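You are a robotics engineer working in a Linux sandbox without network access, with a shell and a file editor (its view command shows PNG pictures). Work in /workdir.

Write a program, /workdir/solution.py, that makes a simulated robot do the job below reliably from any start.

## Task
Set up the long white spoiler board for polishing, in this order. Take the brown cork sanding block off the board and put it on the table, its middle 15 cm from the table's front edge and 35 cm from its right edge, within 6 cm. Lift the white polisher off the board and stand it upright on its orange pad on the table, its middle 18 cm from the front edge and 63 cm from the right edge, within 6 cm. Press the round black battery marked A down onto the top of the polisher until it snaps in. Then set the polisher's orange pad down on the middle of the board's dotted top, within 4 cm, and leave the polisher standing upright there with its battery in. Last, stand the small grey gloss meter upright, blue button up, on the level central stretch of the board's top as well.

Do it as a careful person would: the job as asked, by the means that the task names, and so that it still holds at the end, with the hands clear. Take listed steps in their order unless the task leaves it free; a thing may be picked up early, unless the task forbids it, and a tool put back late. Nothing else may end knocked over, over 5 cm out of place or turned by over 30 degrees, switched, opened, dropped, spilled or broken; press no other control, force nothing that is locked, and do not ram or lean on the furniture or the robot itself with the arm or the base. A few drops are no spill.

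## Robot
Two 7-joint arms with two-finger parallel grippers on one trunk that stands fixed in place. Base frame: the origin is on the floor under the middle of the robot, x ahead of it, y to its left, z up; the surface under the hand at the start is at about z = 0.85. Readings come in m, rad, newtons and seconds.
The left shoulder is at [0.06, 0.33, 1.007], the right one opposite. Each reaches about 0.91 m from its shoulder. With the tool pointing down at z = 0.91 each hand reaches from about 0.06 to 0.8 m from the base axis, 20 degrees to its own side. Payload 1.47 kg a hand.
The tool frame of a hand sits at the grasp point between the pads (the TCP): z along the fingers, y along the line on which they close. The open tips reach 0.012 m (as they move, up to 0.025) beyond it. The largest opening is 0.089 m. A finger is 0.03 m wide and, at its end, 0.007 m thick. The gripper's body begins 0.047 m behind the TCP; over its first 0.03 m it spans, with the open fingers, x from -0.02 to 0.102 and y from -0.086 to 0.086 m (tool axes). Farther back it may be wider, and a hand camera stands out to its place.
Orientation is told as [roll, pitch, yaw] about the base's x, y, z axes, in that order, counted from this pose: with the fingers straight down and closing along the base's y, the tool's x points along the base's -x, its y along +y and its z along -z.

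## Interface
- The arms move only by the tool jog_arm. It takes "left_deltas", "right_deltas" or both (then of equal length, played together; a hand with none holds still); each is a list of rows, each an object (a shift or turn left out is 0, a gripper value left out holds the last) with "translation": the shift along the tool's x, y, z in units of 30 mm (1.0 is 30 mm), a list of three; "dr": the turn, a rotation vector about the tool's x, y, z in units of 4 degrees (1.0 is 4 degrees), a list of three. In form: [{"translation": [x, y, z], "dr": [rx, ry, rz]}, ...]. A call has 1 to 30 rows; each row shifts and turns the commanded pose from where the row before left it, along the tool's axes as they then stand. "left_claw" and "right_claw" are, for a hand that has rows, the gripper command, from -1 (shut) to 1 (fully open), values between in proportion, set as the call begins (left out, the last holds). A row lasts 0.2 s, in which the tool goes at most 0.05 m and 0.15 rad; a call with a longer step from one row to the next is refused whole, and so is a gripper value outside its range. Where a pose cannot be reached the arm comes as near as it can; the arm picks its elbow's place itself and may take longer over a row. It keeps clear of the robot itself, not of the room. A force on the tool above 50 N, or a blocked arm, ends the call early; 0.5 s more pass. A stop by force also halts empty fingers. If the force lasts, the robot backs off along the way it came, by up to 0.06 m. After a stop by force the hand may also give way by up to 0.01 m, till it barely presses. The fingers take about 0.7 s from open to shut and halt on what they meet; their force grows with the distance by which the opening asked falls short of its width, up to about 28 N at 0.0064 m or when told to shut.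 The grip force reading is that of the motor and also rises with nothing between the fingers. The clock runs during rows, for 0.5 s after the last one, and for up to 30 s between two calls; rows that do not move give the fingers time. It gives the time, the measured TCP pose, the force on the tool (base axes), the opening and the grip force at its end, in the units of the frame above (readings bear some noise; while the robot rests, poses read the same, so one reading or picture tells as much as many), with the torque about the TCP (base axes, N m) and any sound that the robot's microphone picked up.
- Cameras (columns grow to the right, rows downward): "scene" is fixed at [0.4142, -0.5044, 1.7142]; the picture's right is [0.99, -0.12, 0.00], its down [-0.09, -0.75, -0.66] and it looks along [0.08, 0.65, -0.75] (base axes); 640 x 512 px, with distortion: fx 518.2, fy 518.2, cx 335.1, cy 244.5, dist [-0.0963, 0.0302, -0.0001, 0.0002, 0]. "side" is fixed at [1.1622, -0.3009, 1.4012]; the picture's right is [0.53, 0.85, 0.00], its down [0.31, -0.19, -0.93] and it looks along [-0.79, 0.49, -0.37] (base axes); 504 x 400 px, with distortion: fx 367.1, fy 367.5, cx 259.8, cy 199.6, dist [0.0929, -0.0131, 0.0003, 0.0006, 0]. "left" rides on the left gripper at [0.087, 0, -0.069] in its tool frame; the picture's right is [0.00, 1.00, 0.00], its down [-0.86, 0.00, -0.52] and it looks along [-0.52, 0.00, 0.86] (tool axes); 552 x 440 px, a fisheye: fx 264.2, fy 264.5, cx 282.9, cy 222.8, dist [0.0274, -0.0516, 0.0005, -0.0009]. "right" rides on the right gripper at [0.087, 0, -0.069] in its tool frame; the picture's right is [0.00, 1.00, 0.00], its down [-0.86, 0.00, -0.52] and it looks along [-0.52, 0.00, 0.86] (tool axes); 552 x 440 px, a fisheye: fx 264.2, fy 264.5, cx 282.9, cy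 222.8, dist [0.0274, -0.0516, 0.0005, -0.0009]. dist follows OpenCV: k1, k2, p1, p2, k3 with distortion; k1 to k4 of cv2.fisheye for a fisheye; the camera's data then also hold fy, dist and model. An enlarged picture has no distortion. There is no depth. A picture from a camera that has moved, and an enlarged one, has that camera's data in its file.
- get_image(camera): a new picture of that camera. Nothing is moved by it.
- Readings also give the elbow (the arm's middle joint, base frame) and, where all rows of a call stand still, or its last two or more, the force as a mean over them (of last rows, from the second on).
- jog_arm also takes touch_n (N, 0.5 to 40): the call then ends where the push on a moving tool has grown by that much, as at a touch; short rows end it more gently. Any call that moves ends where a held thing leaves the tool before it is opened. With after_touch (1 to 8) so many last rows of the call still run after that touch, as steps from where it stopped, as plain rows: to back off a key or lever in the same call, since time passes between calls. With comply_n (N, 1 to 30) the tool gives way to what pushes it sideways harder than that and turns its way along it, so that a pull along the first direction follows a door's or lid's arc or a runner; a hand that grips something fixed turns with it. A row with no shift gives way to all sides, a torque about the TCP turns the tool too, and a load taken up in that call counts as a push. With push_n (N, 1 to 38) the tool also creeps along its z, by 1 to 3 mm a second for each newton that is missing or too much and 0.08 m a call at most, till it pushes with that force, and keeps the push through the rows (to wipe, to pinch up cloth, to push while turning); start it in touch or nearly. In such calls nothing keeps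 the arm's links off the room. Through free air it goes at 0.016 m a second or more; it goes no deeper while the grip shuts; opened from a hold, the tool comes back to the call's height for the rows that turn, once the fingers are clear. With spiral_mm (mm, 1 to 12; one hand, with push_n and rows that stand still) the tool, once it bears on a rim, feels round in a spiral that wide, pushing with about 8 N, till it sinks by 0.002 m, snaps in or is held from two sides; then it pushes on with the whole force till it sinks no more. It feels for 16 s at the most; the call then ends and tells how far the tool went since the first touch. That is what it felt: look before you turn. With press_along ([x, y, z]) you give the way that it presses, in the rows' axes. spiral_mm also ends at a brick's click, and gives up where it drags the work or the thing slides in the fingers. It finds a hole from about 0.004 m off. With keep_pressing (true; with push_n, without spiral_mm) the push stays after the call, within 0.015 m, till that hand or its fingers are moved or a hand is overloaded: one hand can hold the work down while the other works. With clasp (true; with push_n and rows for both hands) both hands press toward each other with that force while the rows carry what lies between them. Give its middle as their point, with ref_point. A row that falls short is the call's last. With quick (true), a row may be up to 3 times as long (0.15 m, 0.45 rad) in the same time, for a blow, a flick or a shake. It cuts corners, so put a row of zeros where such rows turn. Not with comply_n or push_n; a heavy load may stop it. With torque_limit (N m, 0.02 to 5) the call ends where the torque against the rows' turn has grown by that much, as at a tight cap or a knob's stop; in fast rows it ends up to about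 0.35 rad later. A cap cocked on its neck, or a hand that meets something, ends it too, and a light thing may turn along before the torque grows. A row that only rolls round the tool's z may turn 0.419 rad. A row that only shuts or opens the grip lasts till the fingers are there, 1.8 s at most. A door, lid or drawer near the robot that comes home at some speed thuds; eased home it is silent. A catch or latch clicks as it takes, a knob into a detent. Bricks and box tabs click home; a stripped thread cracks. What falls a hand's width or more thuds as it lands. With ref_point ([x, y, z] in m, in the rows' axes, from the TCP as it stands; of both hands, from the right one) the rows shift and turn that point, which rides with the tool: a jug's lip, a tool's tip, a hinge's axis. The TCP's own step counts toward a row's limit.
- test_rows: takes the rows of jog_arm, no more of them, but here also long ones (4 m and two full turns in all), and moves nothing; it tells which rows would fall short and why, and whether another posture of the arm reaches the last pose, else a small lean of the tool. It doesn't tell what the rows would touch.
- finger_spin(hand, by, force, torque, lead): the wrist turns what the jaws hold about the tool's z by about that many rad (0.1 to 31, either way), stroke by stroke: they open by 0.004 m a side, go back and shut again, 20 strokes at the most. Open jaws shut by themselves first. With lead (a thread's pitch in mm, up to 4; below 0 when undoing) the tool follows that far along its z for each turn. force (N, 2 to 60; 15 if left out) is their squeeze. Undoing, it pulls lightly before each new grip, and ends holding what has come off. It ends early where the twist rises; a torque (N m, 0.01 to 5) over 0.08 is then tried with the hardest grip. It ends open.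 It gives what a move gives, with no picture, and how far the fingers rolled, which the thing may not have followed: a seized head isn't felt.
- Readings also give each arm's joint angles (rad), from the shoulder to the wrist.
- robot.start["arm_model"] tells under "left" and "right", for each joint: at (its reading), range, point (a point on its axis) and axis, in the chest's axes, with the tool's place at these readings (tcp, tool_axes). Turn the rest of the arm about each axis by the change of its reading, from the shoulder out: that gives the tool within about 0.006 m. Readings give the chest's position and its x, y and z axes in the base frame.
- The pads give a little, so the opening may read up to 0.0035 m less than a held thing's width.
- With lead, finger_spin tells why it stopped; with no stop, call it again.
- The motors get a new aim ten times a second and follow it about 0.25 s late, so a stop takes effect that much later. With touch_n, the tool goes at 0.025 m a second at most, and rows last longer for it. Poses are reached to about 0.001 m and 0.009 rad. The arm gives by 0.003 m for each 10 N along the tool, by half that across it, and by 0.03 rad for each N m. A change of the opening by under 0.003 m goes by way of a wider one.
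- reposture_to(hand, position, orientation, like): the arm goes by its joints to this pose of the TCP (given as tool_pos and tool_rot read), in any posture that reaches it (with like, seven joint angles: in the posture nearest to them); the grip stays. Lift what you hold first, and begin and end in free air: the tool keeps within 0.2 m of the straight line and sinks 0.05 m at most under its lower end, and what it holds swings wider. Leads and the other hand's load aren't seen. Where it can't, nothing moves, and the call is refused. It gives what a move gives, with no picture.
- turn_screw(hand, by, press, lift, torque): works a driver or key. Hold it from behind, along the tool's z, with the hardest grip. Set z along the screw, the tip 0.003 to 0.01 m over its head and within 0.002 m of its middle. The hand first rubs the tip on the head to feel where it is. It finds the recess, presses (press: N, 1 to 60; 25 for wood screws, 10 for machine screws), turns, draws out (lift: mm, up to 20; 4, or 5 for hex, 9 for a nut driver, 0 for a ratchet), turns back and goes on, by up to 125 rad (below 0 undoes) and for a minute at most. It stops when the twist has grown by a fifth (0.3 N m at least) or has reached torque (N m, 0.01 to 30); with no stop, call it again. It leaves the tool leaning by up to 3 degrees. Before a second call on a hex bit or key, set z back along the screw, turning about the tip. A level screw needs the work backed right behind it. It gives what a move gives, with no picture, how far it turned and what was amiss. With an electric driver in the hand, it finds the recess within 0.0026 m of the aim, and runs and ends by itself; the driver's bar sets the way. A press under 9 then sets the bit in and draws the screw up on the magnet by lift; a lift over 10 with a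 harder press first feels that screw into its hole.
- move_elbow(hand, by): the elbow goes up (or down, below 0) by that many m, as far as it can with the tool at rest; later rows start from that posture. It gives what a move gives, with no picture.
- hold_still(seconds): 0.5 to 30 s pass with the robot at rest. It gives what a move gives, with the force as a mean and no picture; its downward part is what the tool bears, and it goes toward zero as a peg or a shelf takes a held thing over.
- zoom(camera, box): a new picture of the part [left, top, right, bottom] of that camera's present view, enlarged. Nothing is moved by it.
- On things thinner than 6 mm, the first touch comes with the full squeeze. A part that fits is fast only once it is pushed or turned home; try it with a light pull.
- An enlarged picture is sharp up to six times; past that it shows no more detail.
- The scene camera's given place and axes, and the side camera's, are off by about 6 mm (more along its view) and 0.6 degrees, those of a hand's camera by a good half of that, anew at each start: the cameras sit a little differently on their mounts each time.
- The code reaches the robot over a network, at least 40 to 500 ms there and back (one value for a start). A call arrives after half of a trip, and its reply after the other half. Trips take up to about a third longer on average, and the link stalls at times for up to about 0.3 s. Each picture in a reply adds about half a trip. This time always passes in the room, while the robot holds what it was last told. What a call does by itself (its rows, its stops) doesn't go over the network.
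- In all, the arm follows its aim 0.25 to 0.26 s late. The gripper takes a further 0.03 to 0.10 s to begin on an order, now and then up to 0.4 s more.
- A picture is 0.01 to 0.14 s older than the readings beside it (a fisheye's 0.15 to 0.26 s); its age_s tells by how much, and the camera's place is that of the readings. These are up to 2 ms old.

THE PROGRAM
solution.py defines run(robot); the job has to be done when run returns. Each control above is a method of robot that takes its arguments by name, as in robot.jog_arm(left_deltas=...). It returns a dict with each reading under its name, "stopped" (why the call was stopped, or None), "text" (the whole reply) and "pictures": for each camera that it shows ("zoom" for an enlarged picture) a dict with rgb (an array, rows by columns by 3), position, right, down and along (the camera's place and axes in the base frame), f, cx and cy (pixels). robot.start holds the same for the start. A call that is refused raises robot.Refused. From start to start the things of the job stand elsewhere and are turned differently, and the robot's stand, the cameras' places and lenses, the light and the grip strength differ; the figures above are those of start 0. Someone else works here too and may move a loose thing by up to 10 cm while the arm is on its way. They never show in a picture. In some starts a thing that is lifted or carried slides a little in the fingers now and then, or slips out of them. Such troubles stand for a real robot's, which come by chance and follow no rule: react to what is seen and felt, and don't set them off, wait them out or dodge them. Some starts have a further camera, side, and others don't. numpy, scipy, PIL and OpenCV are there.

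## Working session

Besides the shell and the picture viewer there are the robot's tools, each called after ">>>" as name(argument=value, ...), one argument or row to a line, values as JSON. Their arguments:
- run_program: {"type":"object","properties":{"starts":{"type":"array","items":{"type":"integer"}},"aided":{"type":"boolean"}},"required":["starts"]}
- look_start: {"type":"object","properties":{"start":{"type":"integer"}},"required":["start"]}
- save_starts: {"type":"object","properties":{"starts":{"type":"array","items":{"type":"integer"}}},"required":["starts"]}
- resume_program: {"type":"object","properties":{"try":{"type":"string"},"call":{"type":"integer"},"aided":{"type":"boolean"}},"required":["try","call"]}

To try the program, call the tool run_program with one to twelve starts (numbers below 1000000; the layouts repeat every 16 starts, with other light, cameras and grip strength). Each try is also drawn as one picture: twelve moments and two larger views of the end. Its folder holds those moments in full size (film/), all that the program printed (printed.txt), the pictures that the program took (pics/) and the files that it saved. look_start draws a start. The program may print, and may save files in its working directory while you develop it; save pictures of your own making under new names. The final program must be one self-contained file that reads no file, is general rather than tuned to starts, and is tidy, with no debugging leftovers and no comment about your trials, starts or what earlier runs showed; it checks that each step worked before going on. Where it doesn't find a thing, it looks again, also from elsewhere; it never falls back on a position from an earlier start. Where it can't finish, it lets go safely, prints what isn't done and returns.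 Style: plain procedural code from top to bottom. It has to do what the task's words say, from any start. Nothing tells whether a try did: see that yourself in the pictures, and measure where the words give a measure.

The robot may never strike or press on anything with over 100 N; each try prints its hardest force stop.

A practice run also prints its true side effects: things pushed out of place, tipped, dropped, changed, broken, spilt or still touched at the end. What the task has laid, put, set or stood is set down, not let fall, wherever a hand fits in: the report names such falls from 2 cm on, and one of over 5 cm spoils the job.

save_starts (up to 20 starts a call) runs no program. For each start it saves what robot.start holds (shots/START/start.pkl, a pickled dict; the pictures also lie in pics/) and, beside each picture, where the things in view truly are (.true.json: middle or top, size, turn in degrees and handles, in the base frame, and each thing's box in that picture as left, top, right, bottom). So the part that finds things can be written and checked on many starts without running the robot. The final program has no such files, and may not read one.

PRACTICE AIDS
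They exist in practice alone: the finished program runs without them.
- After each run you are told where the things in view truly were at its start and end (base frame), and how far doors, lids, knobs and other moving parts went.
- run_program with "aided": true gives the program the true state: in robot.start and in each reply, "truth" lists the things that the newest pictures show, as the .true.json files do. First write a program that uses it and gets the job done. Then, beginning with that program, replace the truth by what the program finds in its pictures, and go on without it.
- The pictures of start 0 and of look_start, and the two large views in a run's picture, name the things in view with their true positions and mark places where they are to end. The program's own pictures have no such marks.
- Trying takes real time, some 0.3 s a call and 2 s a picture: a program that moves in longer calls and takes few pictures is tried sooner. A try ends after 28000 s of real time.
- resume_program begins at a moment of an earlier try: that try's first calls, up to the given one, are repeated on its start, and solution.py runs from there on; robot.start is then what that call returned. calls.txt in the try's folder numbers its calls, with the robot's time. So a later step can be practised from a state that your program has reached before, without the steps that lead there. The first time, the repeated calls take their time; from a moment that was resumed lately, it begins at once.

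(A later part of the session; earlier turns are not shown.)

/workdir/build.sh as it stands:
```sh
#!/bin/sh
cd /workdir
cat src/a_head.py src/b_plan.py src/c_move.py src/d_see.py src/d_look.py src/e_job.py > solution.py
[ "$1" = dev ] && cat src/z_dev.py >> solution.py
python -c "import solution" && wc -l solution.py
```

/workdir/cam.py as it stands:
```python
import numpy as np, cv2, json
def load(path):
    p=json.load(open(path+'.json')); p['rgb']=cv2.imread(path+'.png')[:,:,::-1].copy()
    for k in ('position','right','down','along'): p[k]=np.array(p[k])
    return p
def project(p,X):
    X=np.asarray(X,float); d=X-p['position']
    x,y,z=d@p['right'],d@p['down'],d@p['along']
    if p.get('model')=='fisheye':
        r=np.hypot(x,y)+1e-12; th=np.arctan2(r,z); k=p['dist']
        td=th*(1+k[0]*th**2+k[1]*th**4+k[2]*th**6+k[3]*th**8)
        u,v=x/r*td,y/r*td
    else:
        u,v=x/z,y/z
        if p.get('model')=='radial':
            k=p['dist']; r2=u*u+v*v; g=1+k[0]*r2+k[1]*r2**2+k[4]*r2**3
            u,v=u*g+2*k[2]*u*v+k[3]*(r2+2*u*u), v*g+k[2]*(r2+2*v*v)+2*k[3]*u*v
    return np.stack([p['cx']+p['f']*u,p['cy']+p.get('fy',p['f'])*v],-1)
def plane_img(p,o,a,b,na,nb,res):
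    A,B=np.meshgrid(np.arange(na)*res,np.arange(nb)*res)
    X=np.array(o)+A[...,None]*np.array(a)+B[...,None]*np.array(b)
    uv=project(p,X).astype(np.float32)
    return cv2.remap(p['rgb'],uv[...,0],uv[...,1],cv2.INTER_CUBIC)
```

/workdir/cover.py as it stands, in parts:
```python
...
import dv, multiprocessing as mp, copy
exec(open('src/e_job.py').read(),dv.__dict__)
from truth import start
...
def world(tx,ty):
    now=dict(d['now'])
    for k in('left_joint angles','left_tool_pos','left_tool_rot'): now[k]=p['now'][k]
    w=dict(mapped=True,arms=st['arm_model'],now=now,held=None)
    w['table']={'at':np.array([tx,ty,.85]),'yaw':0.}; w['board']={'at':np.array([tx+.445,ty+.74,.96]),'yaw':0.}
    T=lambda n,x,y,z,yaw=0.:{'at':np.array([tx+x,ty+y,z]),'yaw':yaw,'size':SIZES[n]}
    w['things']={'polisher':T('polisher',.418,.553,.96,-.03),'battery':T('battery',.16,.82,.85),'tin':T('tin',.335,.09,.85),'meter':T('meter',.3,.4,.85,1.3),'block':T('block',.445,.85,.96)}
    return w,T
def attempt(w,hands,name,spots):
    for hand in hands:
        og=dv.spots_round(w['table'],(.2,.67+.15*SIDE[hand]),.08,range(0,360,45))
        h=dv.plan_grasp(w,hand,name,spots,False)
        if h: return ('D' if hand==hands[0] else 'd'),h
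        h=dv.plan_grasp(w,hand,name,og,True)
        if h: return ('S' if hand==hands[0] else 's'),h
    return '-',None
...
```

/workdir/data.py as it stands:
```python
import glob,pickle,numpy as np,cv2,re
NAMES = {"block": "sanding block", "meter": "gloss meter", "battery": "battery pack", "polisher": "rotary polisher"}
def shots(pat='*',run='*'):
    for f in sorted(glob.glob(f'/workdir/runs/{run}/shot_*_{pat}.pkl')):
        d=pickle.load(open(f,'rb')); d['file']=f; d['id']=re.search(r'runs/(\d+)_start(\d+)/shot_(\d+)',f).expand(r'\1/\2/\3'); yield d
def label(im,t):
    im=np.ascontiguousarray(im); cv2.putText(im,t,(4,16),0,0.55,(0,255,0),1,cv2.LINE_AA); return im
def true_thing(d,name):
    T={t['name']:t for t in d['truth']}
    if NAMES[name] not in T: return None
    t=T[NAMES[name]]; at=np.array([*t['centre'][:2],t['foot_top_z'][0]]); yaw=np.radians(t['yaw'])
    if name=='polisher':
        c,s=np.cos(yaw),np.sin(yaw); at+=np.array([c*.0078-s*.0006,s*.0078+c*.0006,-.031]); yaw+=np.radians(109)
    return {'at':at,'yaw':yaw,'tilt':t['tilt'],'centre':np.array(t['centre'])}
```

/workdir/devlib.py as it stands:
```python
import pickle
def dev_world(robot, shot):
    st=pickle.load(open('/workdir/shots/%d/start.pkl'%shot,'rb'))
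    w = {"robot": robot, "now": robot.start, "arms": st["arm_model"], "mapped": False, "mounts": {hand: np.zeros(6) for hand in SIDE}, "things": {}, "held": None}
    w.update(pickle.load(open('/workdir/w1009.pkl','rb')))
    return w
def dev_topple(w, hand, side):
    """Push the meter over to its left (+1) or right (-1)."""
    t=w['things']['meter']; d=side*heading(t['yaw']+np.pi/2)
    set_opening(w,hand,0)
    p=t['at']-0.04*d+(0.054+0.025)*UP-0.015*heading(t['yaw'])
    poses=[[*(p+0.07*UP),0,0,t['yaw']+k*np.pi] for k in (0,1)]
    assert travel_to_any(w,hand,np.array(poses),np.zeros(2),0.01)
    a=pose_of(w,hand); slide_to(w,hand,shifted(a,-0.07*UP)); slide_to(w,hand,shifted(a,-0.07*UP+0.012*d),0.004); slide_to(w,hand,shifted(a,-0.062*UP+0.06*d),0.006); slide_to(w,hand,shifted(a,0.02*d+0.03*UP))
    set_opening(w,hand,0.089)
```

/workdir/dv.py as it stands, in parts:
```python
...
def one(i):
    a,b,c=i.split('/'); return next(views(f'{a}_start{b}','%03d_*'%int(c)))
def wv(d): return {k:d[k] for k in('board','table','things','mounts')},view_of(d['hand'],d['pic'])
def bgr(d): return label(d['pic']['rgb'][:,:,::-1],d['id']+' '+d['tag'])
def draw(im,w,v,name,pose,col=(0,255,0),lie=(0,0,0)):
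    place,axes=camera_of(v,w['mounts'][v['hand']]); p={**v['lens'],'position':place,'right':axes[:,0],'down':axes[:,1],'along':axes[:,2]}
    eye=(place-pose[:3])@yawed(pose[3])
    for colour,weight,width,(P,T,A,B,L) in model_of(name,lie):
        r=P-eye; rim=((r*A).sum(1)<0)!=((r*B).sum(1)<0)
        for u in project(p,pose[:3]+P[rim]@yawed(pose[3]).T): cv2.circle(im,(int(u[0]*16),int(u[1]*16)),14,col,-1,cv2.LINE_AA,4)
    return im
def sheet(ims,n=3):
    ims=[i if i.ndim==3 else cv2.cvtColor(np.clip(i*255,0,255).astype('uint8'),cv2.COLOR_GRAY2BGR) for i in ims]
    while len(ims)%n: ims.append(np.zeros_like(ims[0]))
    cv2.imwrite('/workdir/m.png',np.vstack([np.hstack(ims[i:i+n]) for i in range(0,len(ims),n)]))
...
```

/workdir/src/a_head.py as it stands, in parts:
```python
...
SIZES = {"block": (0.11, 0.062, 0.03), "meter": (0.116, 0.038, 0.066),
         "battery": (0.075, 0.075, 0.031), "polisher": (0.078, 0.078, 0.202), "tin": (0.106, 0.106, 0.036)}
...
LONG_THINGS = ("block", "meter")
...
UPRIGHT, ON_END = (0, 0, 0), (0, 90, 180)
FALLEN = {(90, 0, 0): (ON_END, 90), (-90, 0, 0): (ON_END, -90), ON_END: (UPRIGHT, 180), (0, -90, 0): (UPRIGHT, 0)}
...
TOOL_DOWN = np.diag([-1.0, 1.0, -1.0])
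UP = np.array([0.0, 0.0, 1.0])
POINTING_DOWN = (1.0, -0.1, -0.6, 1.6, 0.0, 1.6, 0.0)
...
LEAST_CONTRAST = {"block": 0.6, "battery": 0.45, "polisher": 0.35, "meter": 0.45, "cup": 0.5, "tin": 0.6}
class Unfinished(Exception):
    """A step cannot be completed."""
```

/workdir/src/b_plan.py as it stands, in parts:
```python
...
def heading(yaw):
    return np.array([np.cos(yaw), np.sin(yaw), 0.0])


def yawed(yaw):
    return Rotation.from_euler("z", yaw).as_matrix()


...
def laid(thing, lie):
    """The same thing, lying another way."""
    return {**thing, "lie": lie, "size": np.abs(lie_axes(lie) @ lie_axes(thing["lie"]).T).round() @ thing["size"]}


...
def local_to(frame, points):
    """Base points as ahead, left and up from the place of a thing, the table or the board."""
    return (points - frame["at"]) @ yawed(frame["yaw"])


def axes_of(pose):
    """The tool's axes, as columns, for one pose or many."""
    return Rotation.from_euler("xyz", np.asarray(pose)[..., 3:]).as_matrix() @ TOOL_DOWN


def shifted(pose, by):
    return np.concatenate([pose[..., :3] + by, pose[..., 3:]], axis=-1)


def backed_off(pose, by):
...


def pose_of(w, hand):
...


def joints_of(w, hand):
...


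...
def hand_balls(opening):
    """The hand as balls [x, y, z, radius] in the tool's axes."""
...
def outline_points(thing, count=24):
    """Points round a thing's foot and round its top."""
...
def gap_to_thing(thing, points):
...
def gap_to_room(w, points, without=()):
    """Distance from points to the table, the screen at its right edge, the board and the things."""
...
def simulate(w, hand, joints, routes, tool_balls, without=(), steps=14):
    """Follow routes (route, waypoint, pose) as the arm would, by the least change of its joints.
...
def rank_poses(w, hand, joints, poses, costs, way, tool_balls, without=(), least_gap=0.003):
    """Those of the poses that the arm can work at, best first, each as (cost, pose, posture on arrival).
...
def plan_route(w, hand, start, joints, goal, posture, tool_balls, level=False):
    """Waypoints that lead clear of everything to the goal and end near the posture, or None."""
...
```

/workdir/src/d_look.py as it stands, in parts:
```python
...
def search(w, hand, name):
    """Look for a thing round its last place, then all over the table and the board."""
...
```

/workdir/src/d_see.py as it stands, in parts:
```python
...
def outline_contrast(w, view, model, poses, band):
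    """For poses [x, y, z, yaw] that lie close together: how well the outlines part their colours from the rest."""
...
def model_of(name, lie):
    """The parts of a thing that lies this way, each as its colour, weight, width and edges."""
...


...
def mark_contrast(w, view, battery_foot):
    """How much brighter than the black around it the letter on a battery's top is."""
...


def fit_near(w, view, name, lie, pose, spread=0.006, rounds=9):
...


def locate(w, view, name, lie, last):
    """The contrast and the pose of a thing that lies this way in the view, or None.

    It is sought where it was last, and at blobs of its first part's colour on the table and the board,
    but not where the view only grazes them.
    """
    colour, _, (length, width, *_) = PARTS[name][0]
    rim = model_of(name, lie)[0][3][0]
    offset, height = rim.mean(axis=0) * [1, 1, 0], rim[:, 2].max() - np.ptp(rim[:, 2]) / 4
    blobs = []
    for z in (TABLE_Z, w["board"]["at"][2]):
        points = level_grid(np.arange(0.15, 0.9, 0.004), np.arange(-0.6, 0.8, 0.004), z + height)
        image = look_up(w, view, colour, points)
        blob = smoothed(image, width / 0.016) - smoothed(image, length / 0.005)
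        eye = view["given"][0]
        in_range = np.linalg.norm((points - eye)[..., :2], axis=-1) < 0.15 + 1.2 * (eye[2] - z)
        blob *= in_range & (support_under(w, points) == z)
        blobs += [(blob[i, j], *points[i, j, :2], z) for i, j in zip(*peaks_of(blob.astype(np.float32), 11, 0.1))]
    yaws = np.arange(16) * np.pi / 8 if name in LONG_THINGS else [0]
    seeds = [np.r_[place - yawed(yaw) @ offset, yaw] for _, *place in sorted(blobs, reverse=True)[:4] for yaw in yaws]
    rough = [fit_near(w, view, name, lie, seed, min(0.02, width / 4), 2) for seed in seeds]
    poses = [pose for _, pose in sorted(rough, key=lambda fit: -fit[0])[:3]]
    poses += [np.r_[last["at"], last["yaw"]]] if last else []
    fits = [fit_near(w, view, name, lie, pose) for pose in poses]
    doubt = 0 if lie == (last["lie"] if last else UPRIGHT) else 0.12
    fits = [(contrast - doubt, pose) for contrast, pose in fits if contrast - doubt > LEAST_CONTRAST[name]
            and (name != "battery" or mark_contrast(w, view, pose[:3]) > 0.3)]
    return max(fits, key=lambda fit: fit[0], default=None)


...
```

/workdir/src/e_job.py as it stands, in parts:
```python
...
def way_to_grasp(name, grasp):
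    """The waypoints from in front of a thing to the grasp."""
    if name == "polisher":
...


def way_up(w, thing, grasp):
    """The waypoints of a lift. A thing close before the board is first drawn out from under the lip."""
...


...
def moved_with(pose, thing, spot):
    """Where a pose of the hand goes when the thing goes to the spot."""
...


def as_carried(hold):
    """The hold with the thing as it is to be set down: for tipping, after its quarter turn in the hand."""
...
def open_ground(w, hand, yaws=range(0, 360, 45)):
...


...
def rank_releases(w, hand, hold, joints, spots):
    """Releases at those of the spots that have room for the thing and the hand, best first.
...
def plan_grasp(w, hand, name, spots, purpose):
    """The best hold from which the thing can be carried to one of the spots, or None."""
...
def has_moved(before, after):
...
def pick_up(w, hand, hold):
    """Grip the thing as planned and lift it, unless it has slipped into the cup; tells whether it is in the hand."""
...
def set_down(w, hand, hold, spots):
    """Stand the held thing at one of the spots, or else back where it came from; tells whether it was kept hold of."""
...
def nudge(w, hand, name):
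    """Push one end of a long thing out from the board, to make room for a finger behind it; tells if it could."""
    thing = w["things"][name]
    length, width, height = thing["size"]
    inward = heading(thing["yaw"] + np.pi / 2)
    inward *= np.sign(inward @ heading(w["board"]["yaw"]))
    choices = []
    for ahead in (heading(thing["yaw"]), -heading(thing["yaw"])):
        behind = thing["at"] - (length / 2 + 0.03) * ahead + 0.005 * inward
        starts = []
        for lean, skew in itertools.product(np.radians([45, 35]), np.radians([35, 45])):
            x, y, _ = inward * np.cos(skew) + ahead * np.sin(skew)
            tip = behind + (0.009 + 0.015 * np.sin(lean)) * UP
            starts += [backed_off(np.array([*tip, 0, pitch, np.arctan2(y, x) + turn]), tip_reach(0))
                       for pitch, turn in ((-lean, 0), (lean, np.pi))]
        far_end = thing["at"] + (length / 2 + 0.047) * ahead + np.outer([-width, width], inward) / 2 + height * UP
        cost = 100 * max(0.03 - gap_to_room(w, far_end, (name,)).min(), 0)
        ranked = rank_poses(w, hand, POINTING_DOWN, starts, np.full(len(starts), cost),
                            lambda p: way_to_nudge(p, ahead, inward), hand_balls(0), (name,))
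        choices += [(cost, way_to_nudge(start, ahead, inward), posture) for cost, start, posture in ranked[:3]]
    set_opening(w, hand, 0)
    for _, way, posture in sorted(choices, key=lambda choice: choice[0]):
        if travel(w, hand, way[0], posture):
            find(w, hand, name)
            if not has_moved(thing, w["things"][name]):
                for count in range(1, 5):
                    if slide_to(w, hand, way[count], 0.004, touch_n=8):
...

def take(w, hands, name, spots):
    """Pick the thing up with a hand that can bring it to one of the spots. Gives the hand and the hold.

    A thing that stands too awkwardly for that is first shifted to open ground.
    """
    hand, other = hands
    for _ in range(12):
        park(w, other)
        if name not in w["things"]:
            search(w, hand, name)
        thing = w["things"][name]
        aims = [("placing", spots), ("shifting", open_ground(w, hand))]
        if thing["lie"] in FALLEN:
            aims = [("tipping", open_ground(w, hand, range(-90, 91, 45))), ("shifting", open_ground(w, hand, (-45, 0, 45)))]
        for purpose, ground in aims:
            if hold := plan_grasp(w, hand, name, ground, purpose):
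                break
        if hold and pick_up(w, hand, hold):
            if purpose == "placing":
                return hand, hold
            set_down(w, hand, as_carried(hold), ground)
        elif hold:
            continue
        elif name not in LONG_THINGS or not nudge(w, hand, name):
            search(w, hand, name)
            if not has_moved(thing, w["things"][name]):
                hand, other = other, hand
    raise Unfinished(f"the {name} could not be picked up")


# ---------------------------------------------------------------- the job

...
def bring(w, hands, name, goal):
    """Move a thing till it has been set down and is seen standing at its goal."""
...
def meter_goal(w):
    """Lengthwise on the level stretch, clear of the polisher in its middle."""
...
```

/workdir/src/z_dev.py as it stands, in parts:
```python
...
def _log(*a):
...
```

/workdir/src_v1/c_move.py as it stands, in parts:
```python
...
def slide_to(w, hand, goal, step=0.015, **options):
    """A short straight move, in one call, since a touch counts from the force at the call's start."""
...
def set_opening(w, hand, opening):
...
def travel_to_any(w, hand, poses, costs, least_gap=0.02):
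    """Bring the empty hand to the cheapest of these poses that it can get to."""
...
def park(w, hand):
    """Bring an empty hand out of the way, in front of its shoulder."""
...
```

```bash
cd /workdir && cat >> devlib.py <<'E'
def dev_lay(w, hand, x, y, yaw, side):
    """Pick the upright meter, lean it at x,y (yaw in degrees) to its left (+1) or right (-1), let go."""
    t=w['things']['meter']; yaw=np.radians(yaw)
    set_opening(w,hand,0.056)
    poses=[[*(t['at']+0.13*UP-0.012*heading(t['yaw'])),0,0,t['yaw']+k*np.pi] for k in (0,1)]
    assert travel_to_any(w,hand,np.array(poses),np.zeros(2),0.005)
    a=pose_of(w,hand); g=shifted(a,(0.85+0.058-a[2])*UP); slide_to(w,hand,g); set_opening(w,hand,0); slide_to(w,hand,shifted(g,0.05*UP))
    r=moved_with(g,t,{'at':np.array([x,y,.85]),'yaw':yaw}); slide_to(w,hand,shifted(r,0.05*UP))
    d=side*heading(yaw+np.pi/2); piv=np.array([x,y,.85])+0.019*d
    R=Rotation.from_rotvec(np.cross(UP,d)*np.radians(40)).as_matrix()
    q=np.r_[piv+R@(r[:3]-piv)+0.003*UP,Rotation.from_matrix(R@axes_of(r)@TOOL_DOWN).as_euler('xyz')]
    slide_to(w,hand,shifted(q,0.05*UP)); slide_to(w,hand,q,0.006)
    set_opening(w,hand,0.075); slide_to(w,hand,backed_off(q,0.07)); slide_to(w,hand,shifted(backed_off(q,0.07),0.08*UP))
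    w['things']['meter']={**t,'at':np.array([x,y,.85])+0.04*d}
E
cat > resume.py <<'E'
exec(open('/workdir/devlib.py').read(),globals())
w=dev_world(robot,1)
search(w,'right','meter')
dev_lay(w,'right',0.49,-0.22,77,-1)
search(w,'right','meter')
_log('=======')
if w['things']['meter']['lie']!=UPRIGHT: bring(w,('right','left'),'meter',meter_goal(w))
E
./build.sh dev
```

```text
1341 solution.py
```

>>> resume_program(
  try="026_start1009",
  call=146,
  aided=true,
)

```text
start 1009: the program ran to its end; ended at 444 s after 20 calls; force stops 0; side effects: gloss meter tipped; picture: runs/030_start1009/film.png
truly, at the start (base frame, m): sanding block middle [0.67, 0.364, 0.975], turned 23.0 degrees; front table strip top [0.39, 0.48, 0.85], turned -90.0 degrees; rotary polisher middle [0.68, 0.061, 1.077], turned -121.0 degrees; spoiler top top [0.705, 0.24, 0.96], turned -90.0 degrees; gloss meter middle [0.527, -0.187, 0.883], turned 77.0 degrees; read button middle [0.533, -0.16, 0.919], slid to -0.0 (shut 0.0, open 0.003)
truly, at the end (base frame, m): sanding block middle [0.411, -0.15, 0.865], turned -89.0 degrees; front table strip top [0.39, 0.48, 0.85], turned -90.0 degrees; rotary polisher middle [0.71, 0.26, 1.076], turned -126.0 degrees; spoiler top top [0.705, 0.24, 0.96], turned -90.0 degrees; gloss meter middle [0.541, -0.233, 0.869], turned 76.0 degrees; tin lid middle [0.595, -0.41, 0.877], turned -115.0 degrees; compound tin middle [0.595, -0.41, 0.865], turned -115.0 degrees; battery pack middle [0.704, 0.255, 1.172], turned -86.0 degrees
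truly, parts that move: read button slides from 0 (shut) to 3 (open) mm: -0 at the start, -0 to -0 on the way, -0 at the end
```

```bash
cd /workdir && cut -c1-200 runs/030_start1009/dev.log | grep -v "   locate" | head -150
```

```text
view 1 look_at-search right t=394 [ 0.414 -0.176  1.137  0.004 -0.302 -0.004]
  notice meter True  [ 0.5257 -0.1868  0.85  ] 76 err [-1.3  0.2 -0. ] -0.9 tilt 0
NOTRAVEL right [ 0.406 -0.229  1.137  0.    -0.3    0.   ] None [ 0.57  -0.253  1.004 -0.696  0.    -1.794]
view 2 look_at-search right t=443 [ 0.501 -0.212  1.162  0.     0.    -0.523]
  notice meter True  [ 0.5401 -0.2335  0.85  ] 75 err [-0.9 -0.5 -0. ] -1.3 tilt 90
=======
```

```bash
cd /workdir && grep locate runs/030_start1009/dev.log | tail -5; cat > t23.py <<'E'
from dv import *
ims=[]
for i in sys.argv[1:]:
    d=one(i); w,v=wv(d); last=d['things'].get('meter')
    fits=[(lie,locate(w,v,'meter',lie,last)) for lie in (UPRIGHT,*FALLEN)]
    print(i,[(l,round(r[0],2),r[1][:2].round(3).tolist(),round(np.degrees(r[1][3]))) for l,r in fits if r])
    good=sorted([x for x in fits if x[1]],key=lambda x:-x[1][0])
    ims+=[bgr(d)]+[draw(bgr(d),w,v,'meter',r[1],lie=l) for l,r in good[:2]]
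    while len(ims)%3: ims.append(v['maps']['blue'])
sheet(ims)
E
python t23.py 030/1009/2
```

```text
   locate meter 0.84 (0, 0, 0)
   locate meter 0.49 (90, 0, 0)
   locate meter 0.47 (0, 0, 0)
030/1009/2 [((0, 0, 0), np.float64(0.47), [0.54, -0.234], 75)]
```

View /workdir/m.png

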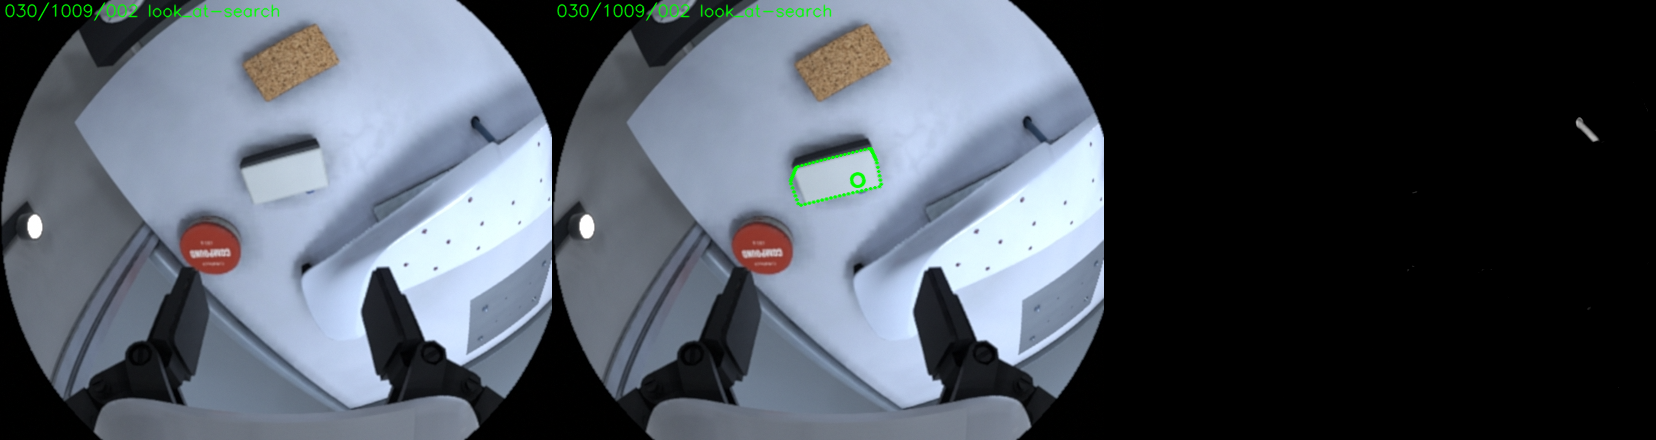

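```bash
cd /workdir && cat > t24.py <<'E'
import os; os.environ['OMP_NUM_THREADS']=os.environ['OPENBLAS_NUM_THREADS']='1'
from dv import *
import multiprocessing as mp
cv2.setNumThreads(1)
def job(f):
    d=pickle.load(open(f,'rb'))
    if d['board'] is None or not d['truth']: return None
    t=true_thing(d,'meter')
    if t is None: return None
    if 'find' in d['tag'] and ('battery' in d['things'] or np.linalg.norm(t['at'][:2]-np.array(d['pic']['position'][:2]))>.2): return None
    w,v=wv(d)
    c,p=fit_near(w,v,'meter',UPRIGHT,np.r_[t['at'],t['yaw']])
    b=outline_contrast(w,v,model_of('meter',UPRIGHT)[:1],p[None],.003)[0]/.35
    return f.split('/')[-2][:3]+'/'+f.split('/')[-2][9:]+'/'+f.split('view_')[1][:-4],float(round(c,2)),float(round(b,2))
if __name__=='__main__':
    fs=[f for f in sorted(glob.glob('runs/0[12][0378]_*/view_*.pkl')) if re.search('look_|find-',f)]
    with mp.Pool(2) as P: R=[r for r in P.imap(job,fs) if r]
    print(len(R))
    for r in sorted(R,key=lambda r:r[2]):
        if r[1]>.45 and r[2]<.45: print(r)
E
timeout 570 python t24.py
```

```text
332
('013/223/004_look_at-survey', 0.49, 0.33)
('023/414/004_look_at-survey', 0.52, 0.44)
```

```bash
cd /workdir && python - <<'E'
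def sub(f,a,b,n=1):
    s=open(f).read(); assert s.count(a)>=1,(f,a); assert n==0 or s.count(a)==n,(f,a,s.count(a)); open(f,'w').write(s.replace(a,b))
sub('src/d_see.py','''    fits = [(contrast - doubt, pose) for contrast, pose in fits if contrast - doubt > LEAST_CONTRAST[name]
            and (name != "battery" or mark_contrast(w, view, pose[:3]) > 0.3)]
''','''    fits = [(contrast - doubt, pose) for contrast, pose in fits if contrast - doubt > LEAST_CONTRAST[name]]
    # An outline alone can mislead: the battery must show its letter, and the meter its button unless it lies as known.
    if name == "battery":
        fits = [fit for fit in fits if mark_contrast(w, view, fit[1][:3]) > 0.3]
    if name == "meter" and (doubt or lie == UPRIGHT):
        fits = [fit for fit in fits if outline_contrast(w, view, model_of(name, lie)[:1], fit[1][None], 0.003) > 0.05]
''')
E
cat > resume.py <<'E'
exec(open('/workdir/devlib.py').read(),globals())
w=dev_world(robot,1)
w['things']['meter']['at']=np.array([.53,-.22,.85])
search(w,'right','meter')
_log('=======')
if w['things']['meter']['lie']!=UPRIGHT: bring(w,('right','left'),'meter',meter_goal(w))
E
./build.sh dev; tail -4 runs/030_start1009/calls.txt
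```

```text
1345 solution.py
163 431.5 s jog_arm
164 441.8 s jog_arm
165 443.1 s hold_still
166 443.4 s get_image
```

>>> resume_program(
  try="030_start1009",
  call=165,
  aided=true,
)

```text
start 1009: the program ran to its end; ended at 654 s after 78 calls; force stops 0; side effects: none; picture: runs/031_start1009/film.png
truly, at the start (base frame, m): sanding block middle [0.67, 0.364, 0.975], turned 23.0 degrees; front table strip top [0.39, 0.48, 0.85], turned -90.0 degrees; rotary polisher middle [0.68, 0.061, 1.077], turned -121.0 degrees; spoiler top top [0.705, 0.24, 0.96], turned -90.0 degrees; gloss meter middle [0.527, -0.187, 0.883], turned 77.0 degrees; read button middle [0.533, -0.16, 0.919], slid to -0.0 (shut 0.0, open 0.003)
truly, at the end (base frame, m): sanding block middle [0.411, -0.15, 0.865], turned -89.0 degrees; front table strip top [0.39, 0.48, 0.85], turned -90.0 degrees; rotary polisher middle [0.71, 0.26, 1.076], turned -126.0 degrees; spoiler top top [0.705, 0.24, 0.96], turned -90.0 degrees; gloss meter middle [0.705, 0.081, 0.993], turned 70.0 degrees; read button middle [0.715, 0.107, 1.029], slid to -0.0 (shut 0.0, open 0.003); polisher switch middle [0.738, 0.231, 1.078], slid to -0.0 (shut 0.0, open 0.01); speed dial middle [0.745, 0.255, 1.078], turned to 50.0 degrees (shut 0.0, open 100.0); battery pack middle [0.704, 0.255, 1.172], turned -86.0 degrees; yellow backing plate middle [0.706, 0.254, 0.985], turned to 8.8 degrees (shut 0.0, open 360.0); orange polishing pad middle [0.707, 0.254, 0.969], turned -104.0 degrees
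truly, parts that move: read button slides from 0 (shut) to 3 (open) mm: -0 at the start, -0 to -0 on the way, -0 at the end; yellow backing plate turns from 0 (shut) to 360 (open) degrees: 8.8 at the start, 8.8 to 8.8 on the way, 8.8 at the end; speed dial turns from 0 (shut) to 100 (open) degrees: 50 at the start, 50 to 50 on the way, 50 at the end; polisher switch slides from 0 (shut) to 10 (open) mm: -0 at the start, -0 to -0 on the way, -0 at the end
```

```bash
cd /workdir && cut -c1-200 runs/031_start1009/dev.log | head -150
```

```text
view 1 look_at-search right t=450 [ 0.407 -0.22   1.137  0.    -0.302 -0.002]
   locate meter None (0, 0, 0)
  notice meter False  [ 0.53 -0.22  0.85] 75 err None None tilt 90
view 2 look_at-search right t=467 [ 0.529 -0.253  1.159  0.004 -0.002  1.572]
   locate meter None (0, 0, 0)
   locate meter 0.79 (90, 0, 0)
   locate meter 0.47 (0, -90, 0)
  notice meter True (90, 0, 0) [ 0.5372 -0.2328  0.85  ] 76 err [-1.8  0.2 -0. ] -0.3 tilt 90
=======
plan right meter tipping [ 0.532 -0.252  0.88   0.    -0.611 -4.962]
view 3 find-close_in right t=484 [ 0.528 -0.275  0.96  -0.007 -0.609  1.328]
   locate meter None (0, 0, 0)
   locate meter 0.61 (90, 0, 0)
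  notice meter True (90, 0, 0) [ 0.5372 -0.2323  0.85  ] 75 err [-1.8  0.7 -0. ] -0.7 tilt 90
view 4 close_in-pick_up right t=495 [ 0.529 -0.267  0.905  0.003 -0.614  1.307]
view 5 close_in-pick_up right t=499 [ 0.532 -0.251  0.88  -0.007 -0.614  1.323]
  jog {'touch_n': 6.2} stopped in row 3 (right hand): the force on the tool changed None [0.4477 0.0185 0.9818] [0.5, -2.1, 1.1] 0.0661
view 6 find-set_down right t=526 [ 0.416  0.018  1.049 -0.019  0.964 -3.14 ]
   locate meter None (0, 0, 0)
   locate meter 0.54 (0, 90, 180)
  notice meter True (0, 90, 180) [0.4362 0.0173 0.85  ] -90 err [-0.8 -1.7 -0. ] -0.4 tilt 90
plan right meter tipping [ 0.436  0.012  0.95   0.    -0.611 -1.578]
view 7 find-close_in right t=546 [ 0.436  0.035  1.029  0.004 -0.611 -1.58 ]
   locate meter None (0, 0, 0)
   locate meter 0.89 (0, 90, 180)
  notice meter True (0, 90, 180) [0.4381 0.0182 0.85  ] 270 err [ 1.1 -0.8 -0. ] -0.5 tilt 90
view 8 close_in-pick_up right t=557 [ 0.438  0.03   0.974 -0.005 -0.609 -1.574]
view 9 close_in-pick_up right t=561 [ 0.438  0.015  0.95   0.003 -0.613 -1.58 ]
  jog {'touch_n': 6.2} stopped in row 23 (right hand): the force on the tool change None [0.4156 0.0171 0.8791] [-0.5, -1.2, -1.4] 0.0381
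view 10 find-set_down right t=591 [ 0.382  0.017  0.946 -0.002  0.962  3.138]
   locate meter 0.88 (0, 0, 0)
   locate meter 0.46 (0, -90, 0)
  notice meter True  [0.456  0.0161 0.85  ] 0 err [-2.  -0.9 -0. ] -0.3 tilt 0
plan right meter placing [ 0.449  0.016  0.9    0.     0.733 -3.147]
view 11 find-close_in right t=611 [0.423 0.016 0.975 0.002 0.733 3.136]
   locate meter 0.92 (0, 0, 0)
  notice meter True  [0.4567 0.0162 0.85  ] 0 err [-1.3 -0.8 -0. ] -0.4 tilt 0
view 12 close_in-pick_up right t=623 [0.43  0.017 0.921 0.002 0.733 3.136]
view 13 close_in-pick_up right t=628 [0.449 0.015 0.899 0.002 0.733 3.136]
  jog {'touch_n': 6.2} stopped in row 24 (right hand): the force on the tool change None [0.7021 0.0724 1.0097] [-0.1, 0.2, -1.7] 0.0377
view 14 find-set_down right t=654 [ 0.693  0.048  1.084  0.007  0.733 -1.921]
   locate meter 0.95 (0, 0, 0)
   locate meter 0.46 (0, -90, 0)
  notice meter True  [0.7061 0.0798 0.96  ] 70 err [ 1.1 -1.2  0. ] -0.1 tilt 0
```

```bash
cd /workdir && ls runs/031_start1009/film; grep -n "" runs/031_start1009/calls.txt | sed -n 186,204p | tr '\n' ';'; python dv.py 031/1009/3 031/1009/5 031/1009/6 031/1009/7 031/1009/9 031/1009/10
```

```text
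00_384s.png
01_409s.png
02_431s.png
03_463s.png
04_490s.png
05_517s.png
06_517s.png
07_545s.png
08_576s.png
09_606s.png
10_640s.png
11_654s.png
186:186 502.7 s jog_arm;187:187 505.5 s jog_arm;188:188 514.0 s jog_arm;189:189 516.4 s jog_arm;190:190 517.8 s jog_arm;191:191 519.1 s jog_arm;192:192 520.6 s jog_arm;193:193 522.4 s jog_arm;194:194 524.6 s jog_arm;195:195 525.9 s hold_still;196:196 526.2 s get_image;197:197 535.8 s jog_arm;198:198 537.2 s jog_arm;199:199 544.8 s jog_arm;200:200 546.0 s hold_still;201:201 546.3 s get_image;202:202 552.1 s jog_arm;203:203 555.6 s jog_arm;204:204 556.9 s hold_still;
```

View /workdir/m.png

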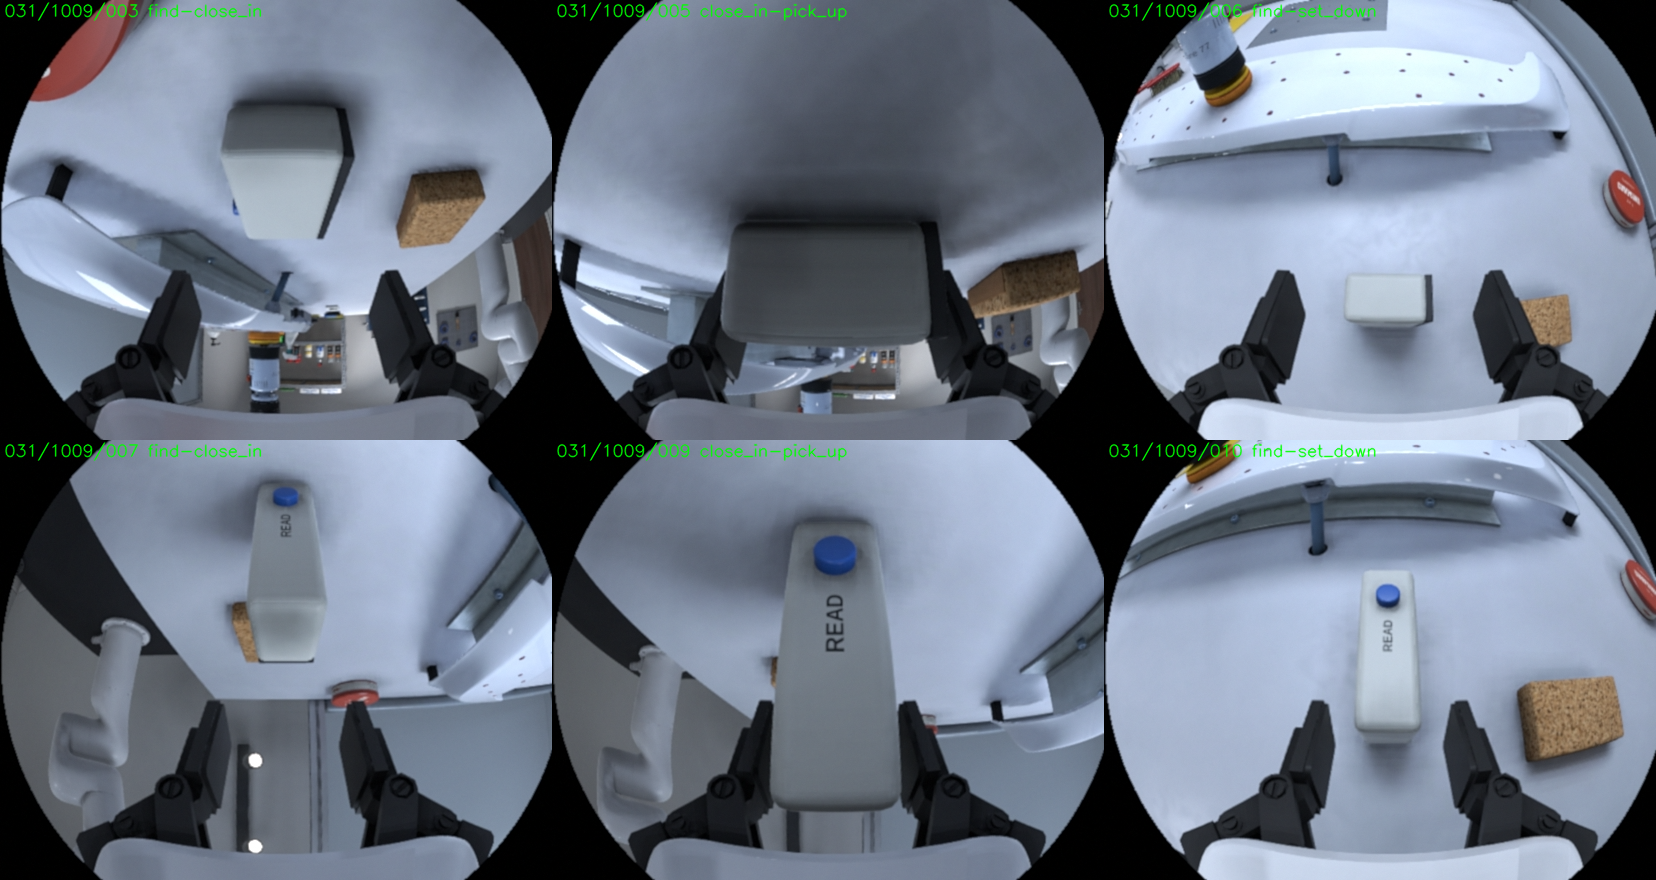

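```bash
cd /workdir && python - <<'E'
from PIL import Image
ims=[Image.open(f'runs/031_start1009/film/{f}') for f in ('05_517s.png','06_517s.png','07_545s.png')]
print(ims[0].size)
W,H=ims[0].size
c=[i.crop((int(W*.3),int(H*.05),int(W*.75),int(H*.6))).resize((int(W*.45*2.2),int(H*.55*2.2)),Image.LANCZOS) for i in ims]
m=Image.new('RGB',(sum(i.size[0] for i in c),c[0].size[1]))
for k,i in enumerate(c): m.paste(i,(k*c[0].size[0],0))
m.save('m.png')
E
```

```text
(640, 400)
```

View /workdir/m.png

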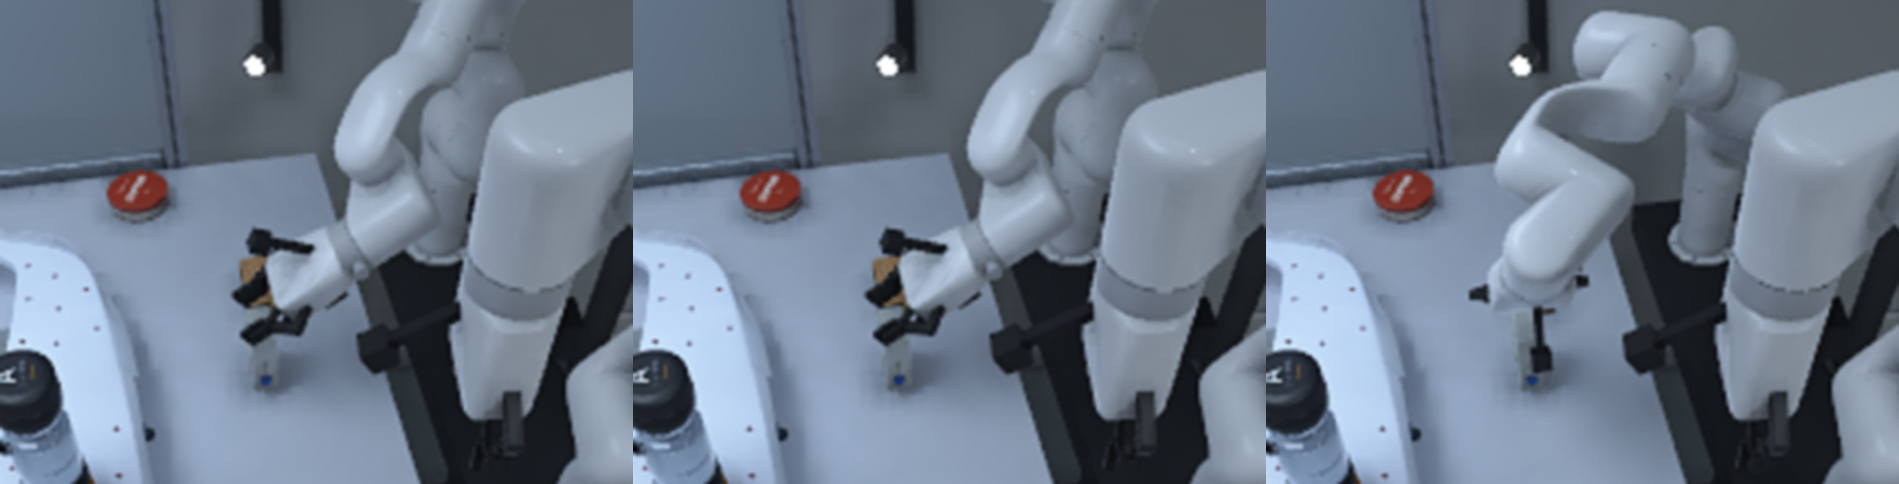

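```bash
cd /workdir && python - <<'E'
def sub(f,a,b,n=1):
    s=open(f).read(); assert s.count(a)>=1,(f,a); assert n==0 or s.count(a)==n,(f,a,s.count(a)); open(f,'w').write(s.replace(a,b))
J='src/e_job.py'
s=open(J).read()
a=s.index('def take(w'); b=s.index('# ---------------------------------------------------------------- the job')
s=s[:a]+'''def take(w, hands, name, spots):
    """Pick the thing up with a hand that can bring it to one of the spots. Gives the hand and the hold.

    A thing that stands too awkwardly for that is first shifted to open ground.
    A meter that has fallen over is tipped onto its end there, and from its end onto its sole.
    """
    hand, other = hands
    for _ in range(15):
        park(w, other)
        if name not in w["things"]:
            search(w, hand, name)
        thing = w["things"][name]
        aims = {"placing": spots, "shifting": open_ground(w, hand)}
        if thing["lie"] in FALLEN:
            aims = {"tipping": open_ground(w, hand, range(-90, 91, 45)), "shifting": open_ground(w, hand, (-45, 0, 45))}
        holds = (plan_grasp(w, hand, name, ground, purpose) for purpose, ground in aims.items())
        if hold := next(filter(None, holds), None):
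            if not pick_up(w, hand, hold):
                continue
            if hold["purpose"] == "placing":
                return hand, hold
            set_down(w, hand, as_carried(hold), aims[hold["purpose"]])
        elif not (name in LONG_THINGS and thing["lie"] != ON_END and nudge(w, hand, name)):
            search(w, hand, name)
            if not has_moved(thing, w["things"][name]):
                hand, other = other, hand
    raise Unfinished(f"the {name} could not be picked up")


'''+s[b:]
open(J,'w').write(s)
sub(J,'''    """Push one end of a long thing out from the board, to make room for a finger behind it; tells if it could."""
''','''    """Push one end of a long thing away from its cramped side, to make room for a finger; tells if it could."""
''')
sub(J,'''    inward = heading(thing["yaw"] + np.pi / 2)
    inward *= np.sign(inward @ heading(w["board"]["yaw"]))
''','''    finger = thing["at"] + np.outer([0.02, 0.06, 0.1], UP)
    inward = min((heading(thing["yaw"] + turn) for turn in (np.pi / 2, -np.pi / 2)),
                 key=lambda side: gap_to_room(w, finger + (width / 2 + 0.015) * side, (name,)).sum())
''')
sub(J,'np.radians([45, 35]), np.radians([35, 45])','np.radians([45, 35, 10]), np.radians([35, 45])')
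sub(J,'''        ranked = rank_poses(w, hand, POINTING_DOWN, starts, np.full(len(starts), cost),
''','''        cost += 3 * (thing["lie"] in FALLEN and ahead @ heading(thing["yaw"]) < 0)
        ranked = rank_poses(w, hand, POINTING_DOWN, starts, cost - np.abs(starts)[:, 4],
''')
sub('cover.py',"'yaw':yaw,'size':SIZES[n]}","'yaw':yaw,'size':SIZES[n],'lie':UPRIGHT}")
sub('cover.py',"spots,False)","spots,'placing')"); sub('cover.py',"og,True)","og,'shifting')")
E
cat > cover5.py <<'E'
from cover import *
class Go(Exception): pass
def trial(seed):
    r=np.random.default_rng(seed); tx,ty=[(.26,-.55),(.26,-.5),(.31,-.5),(.21,-.5),(.31,-.55)][seed%5]
    w,T=world(tx,ty); th=w['things']; del th['battery']
    th['polisher']=T('polisher',.445,.74,.96); th['polisher']['size']=(.078,.078,.226)
    th['block']=T('block',.15,.35,.85,np.radians(r.choice([0,45,90,135])))
    while True:
        x,y,yaw=r.uniform(.1,.37),r.uniform(.2,.7),r.uniform(-np.pi,np.pi); lie=[(90,0,0),(-90,0,0)][r.integers(2)]
        m=laid(T('meter',x,y,.85,yaw),lie); p=outline_points(m)
        if min(gap_to_thing(th[k],p).min() for k in('block','tin'))>.002 and min(gap_to_thing(m,outline_points(th['block'])))>.002 and local_to(w['board'],p)[:,0].max()<-.06: break
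    th['meter']=m; out='%d tx%.2f x%.2f y%.2f yaw%4d '%(seed,tx,x,y,np.degrees(yaw)); hand,other='right','left'
    for k in range(7):
        m=th['meter']
        aims={'placing':dv.meter_goal(w)['spots'],'shifting':dv.open_ground(w,hand)}
        if m['lie'] in FALLEN: aims={"tipping": dv.open_ground(w, hand, range(-90, 91, 45)), "shifting": dv.open_ground(w, hand, (-45, 0, 45))}
        hold=next(filter(None,(dv.plan_grasp(w,hand,'meter',g,p) for p,g in aims.items())),None)
        if hold:
            out+=hand[0]+hold['purpose'][0].upper()+'%+d '%np.degrees(hold['grasp'][4])
            if hold['purpose']=='placing': return out+'OK'
            way=np.stack(dv.way_to_grasp('meter',hold['grasp'])+dv.way_up(w,m,hold['grasp']))
            q=simulate(w,hand,hold['posture'],way[None],None,steps=3)[0][0,-1]
            c=dv.as_carried(hold); rel=dv.rank_releases(w,hand,c,q,aims[hold['purpose']])[0][2]
            turn=rel[5]-c['grasp'][5]; at=rel[:3]-yawed(turn)@(c['grasp'][:3]-c['thing']['at'])
            th['meter']={**c['thing'],'at':at,'yaw':c['thing']['yaw']+turn}; continue
        got=[]
        dv.set_opening=lambda *a:None
        def tr(w,hand,goal,posture,load=None):
            if plan_route(w,hand,pose_of(w,hand),joints_of(w,hand),goal,posture,hand_balls(0)) is None: return False
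            raise Go(goal)
        dv.travel=tr
        try: m['lie']!=ON_END and dv.nudge(w,hand,'meter')
        except Go as e:
            g=e.args[0]; return out+hand[0]+'NUDGE%+d %s gaps blk %.3f'%(np.degrees(g[4]),'back' if local_to(m,g[:3])[0]<0 else 'front',gap_to_thing(th['block'],outline_points(m)).min())
        out+=hand[0]+'- '; hand,other=other,hand
        if out.count('- ')>=2: break
    return out+'FAIL'
if __name__=='__main__':
    with mp.Pool(2) as P:
        for o in P.imap(trial,range(int(sys.argv[1]),int(sys.argv[2]))): print(o,flush=True)
E
./build.sh dev; timeout 570 python cover5.py 0 40
```

```text
1346 solution.py
0 tx0.26 x0.17 y0.22 yaw-174 rT-35 rT-55 rP+42 OK
1 tx0.26 x0.25 y0.21 yaw  91 rS+14 rT+45 rT-45 rP+42 OK
2 tx0.31 x0.18 y0.61 yaw-146 rS+0 rT+45 rT-55 rP+42 OK
3 tx0.21 x0.16 y0.60 yaw  29 rT+45 rT-35 rP-29 OK
4 tx0.31 x0.24 y0.69 yaw-150 rS+14 rT+45 rT-45 rP+42 OK
5 tx0.26 x0.32 y0.46 yaw -77 rNUDGE+45 back gaps blk 0.114
6 tx0.26 x0.28 y0.26 yaw-161 rS+14 rT+45 rT-45 rP+42 OK
7 tx0.31 x0.34 y0.59 yaw -98 rNUDGE+35 front gaps blk 0.207
8 tx0.21 x0.26 y0.52 yaw 148 rS+14 rT+45 rT-35 rP-29 OK
9 tx0.31 x0.18 y0.50 yaw  99 rT+35 rT-45 rP+42 OK
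10 tx0.26 x0.16 y0.61 yaw-126 rS-14 rT+45 rT-55 rP-42 OK
11 tx0.26 x0.23 y0.50 yaw-169 rS+14 rT+45 rT-45 rP+42 OK
12 tx0.31 x0.25 y0.25 yaw -87 rT+45 rT-55 rP+42 OK
13 tx0.21 x0.33 y0.61 yaw -85 rNUDGE+35 front gaps blk 0.215
14 tx0.31 x0.20 y0.55 yaw 129 rT-35 rT-55 rP+42 OK
15 tx0.26 x0.25 y0.27 yaw  78 rT+35 rT-35 rP+42 OK
16 tx0.26 x0.27 y0.21 yaw 134 rT+35 rT-35 rP+42 OK
17 tx0.31 x0.14 y0.48 yaw -47 rT+45 rT+45 rP+42 OK
18 tx0.21 x0.29 y0.34 yaw-150 rS+14 rT+45 rT-35 rP-29 OK
19 tx0.31 x0.18 y0.56 yaw 101 rT+35 rT-35 rP+42 OK
20 tx0.26 x0.22 y0.26 yaw   8 rNUDGE+10 back gaps blk 0.006
21 tx0.26 x0.26 y0.55 yaw-147 rS+14 rT+45 rT-45 rP+42 OK
22 tx0.31 x0.22 y0.69 yaw 126 rT+35 rS+0 rT-55 rP+42 OK
23 tx0.21 x0.27 y0.26 yaw-139 rT+35 rT-35 rP-29 OK
24 tx0.31 x0.21 y0.49 yaw   2 rT+45 rT-55 rP+42 OK
25 tx0.26 x0.25 y0.50 yaw 104 rT+35 rT-35 rP+42 OK
26 tx0.26 x0.32 y0.47 yaw  48 rT+45 rT-45 rP-42 OK
27 tx0.31 x0.18 y0.67 yaw -34 rT+45 rT-55 rP+42 OK
28 tx0.21 x0.24 y0.59 yaw -61 rT-35 rT-55 rP-29 OK
29 tx0.31 x0.24 y0.46 yaw -84 rT-35 rT-55 rP-42 OK
30 tx0.26 x0.22 y0.25 yaw  33 rT+35 rT-55 rP-29 OK
31 tx0.26 x0.12 y0.54 yaw  -9 rT+45 rT-45 rP+42 OK
32 tx0.31 x0.25 y0.39 yaw -63 rT+45 rT-55 rP+42 OK
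33 tx0.21 x0.25 y0.65 yaw -88 rS+14 rT+45 rT-35 rP-29 OK
34 tx0.31 x0.23 y0.59 yaw 137 rT+35 rT-35 rP+42 OK
35 tx0.26 x0.22 y0.67 yaw 160 rS+0 rT+35 rT-55 rP-29 OK
36 tx0.26 x0.21 y0.65 yaw -34 rT+45 rT-45 rP+42 OK
37 tx0.31 x0.28 y0.23 yaw  73 rT-35 rT-55 rP+42 OK
38 tx0.21 x0.17 y0.56 yaw  48 rT+35 rT-35 rP-29 OK
39 tx0.31 x0.25 y0.27 yaw -69 rT+45 rT-45 rP+42 OK
```

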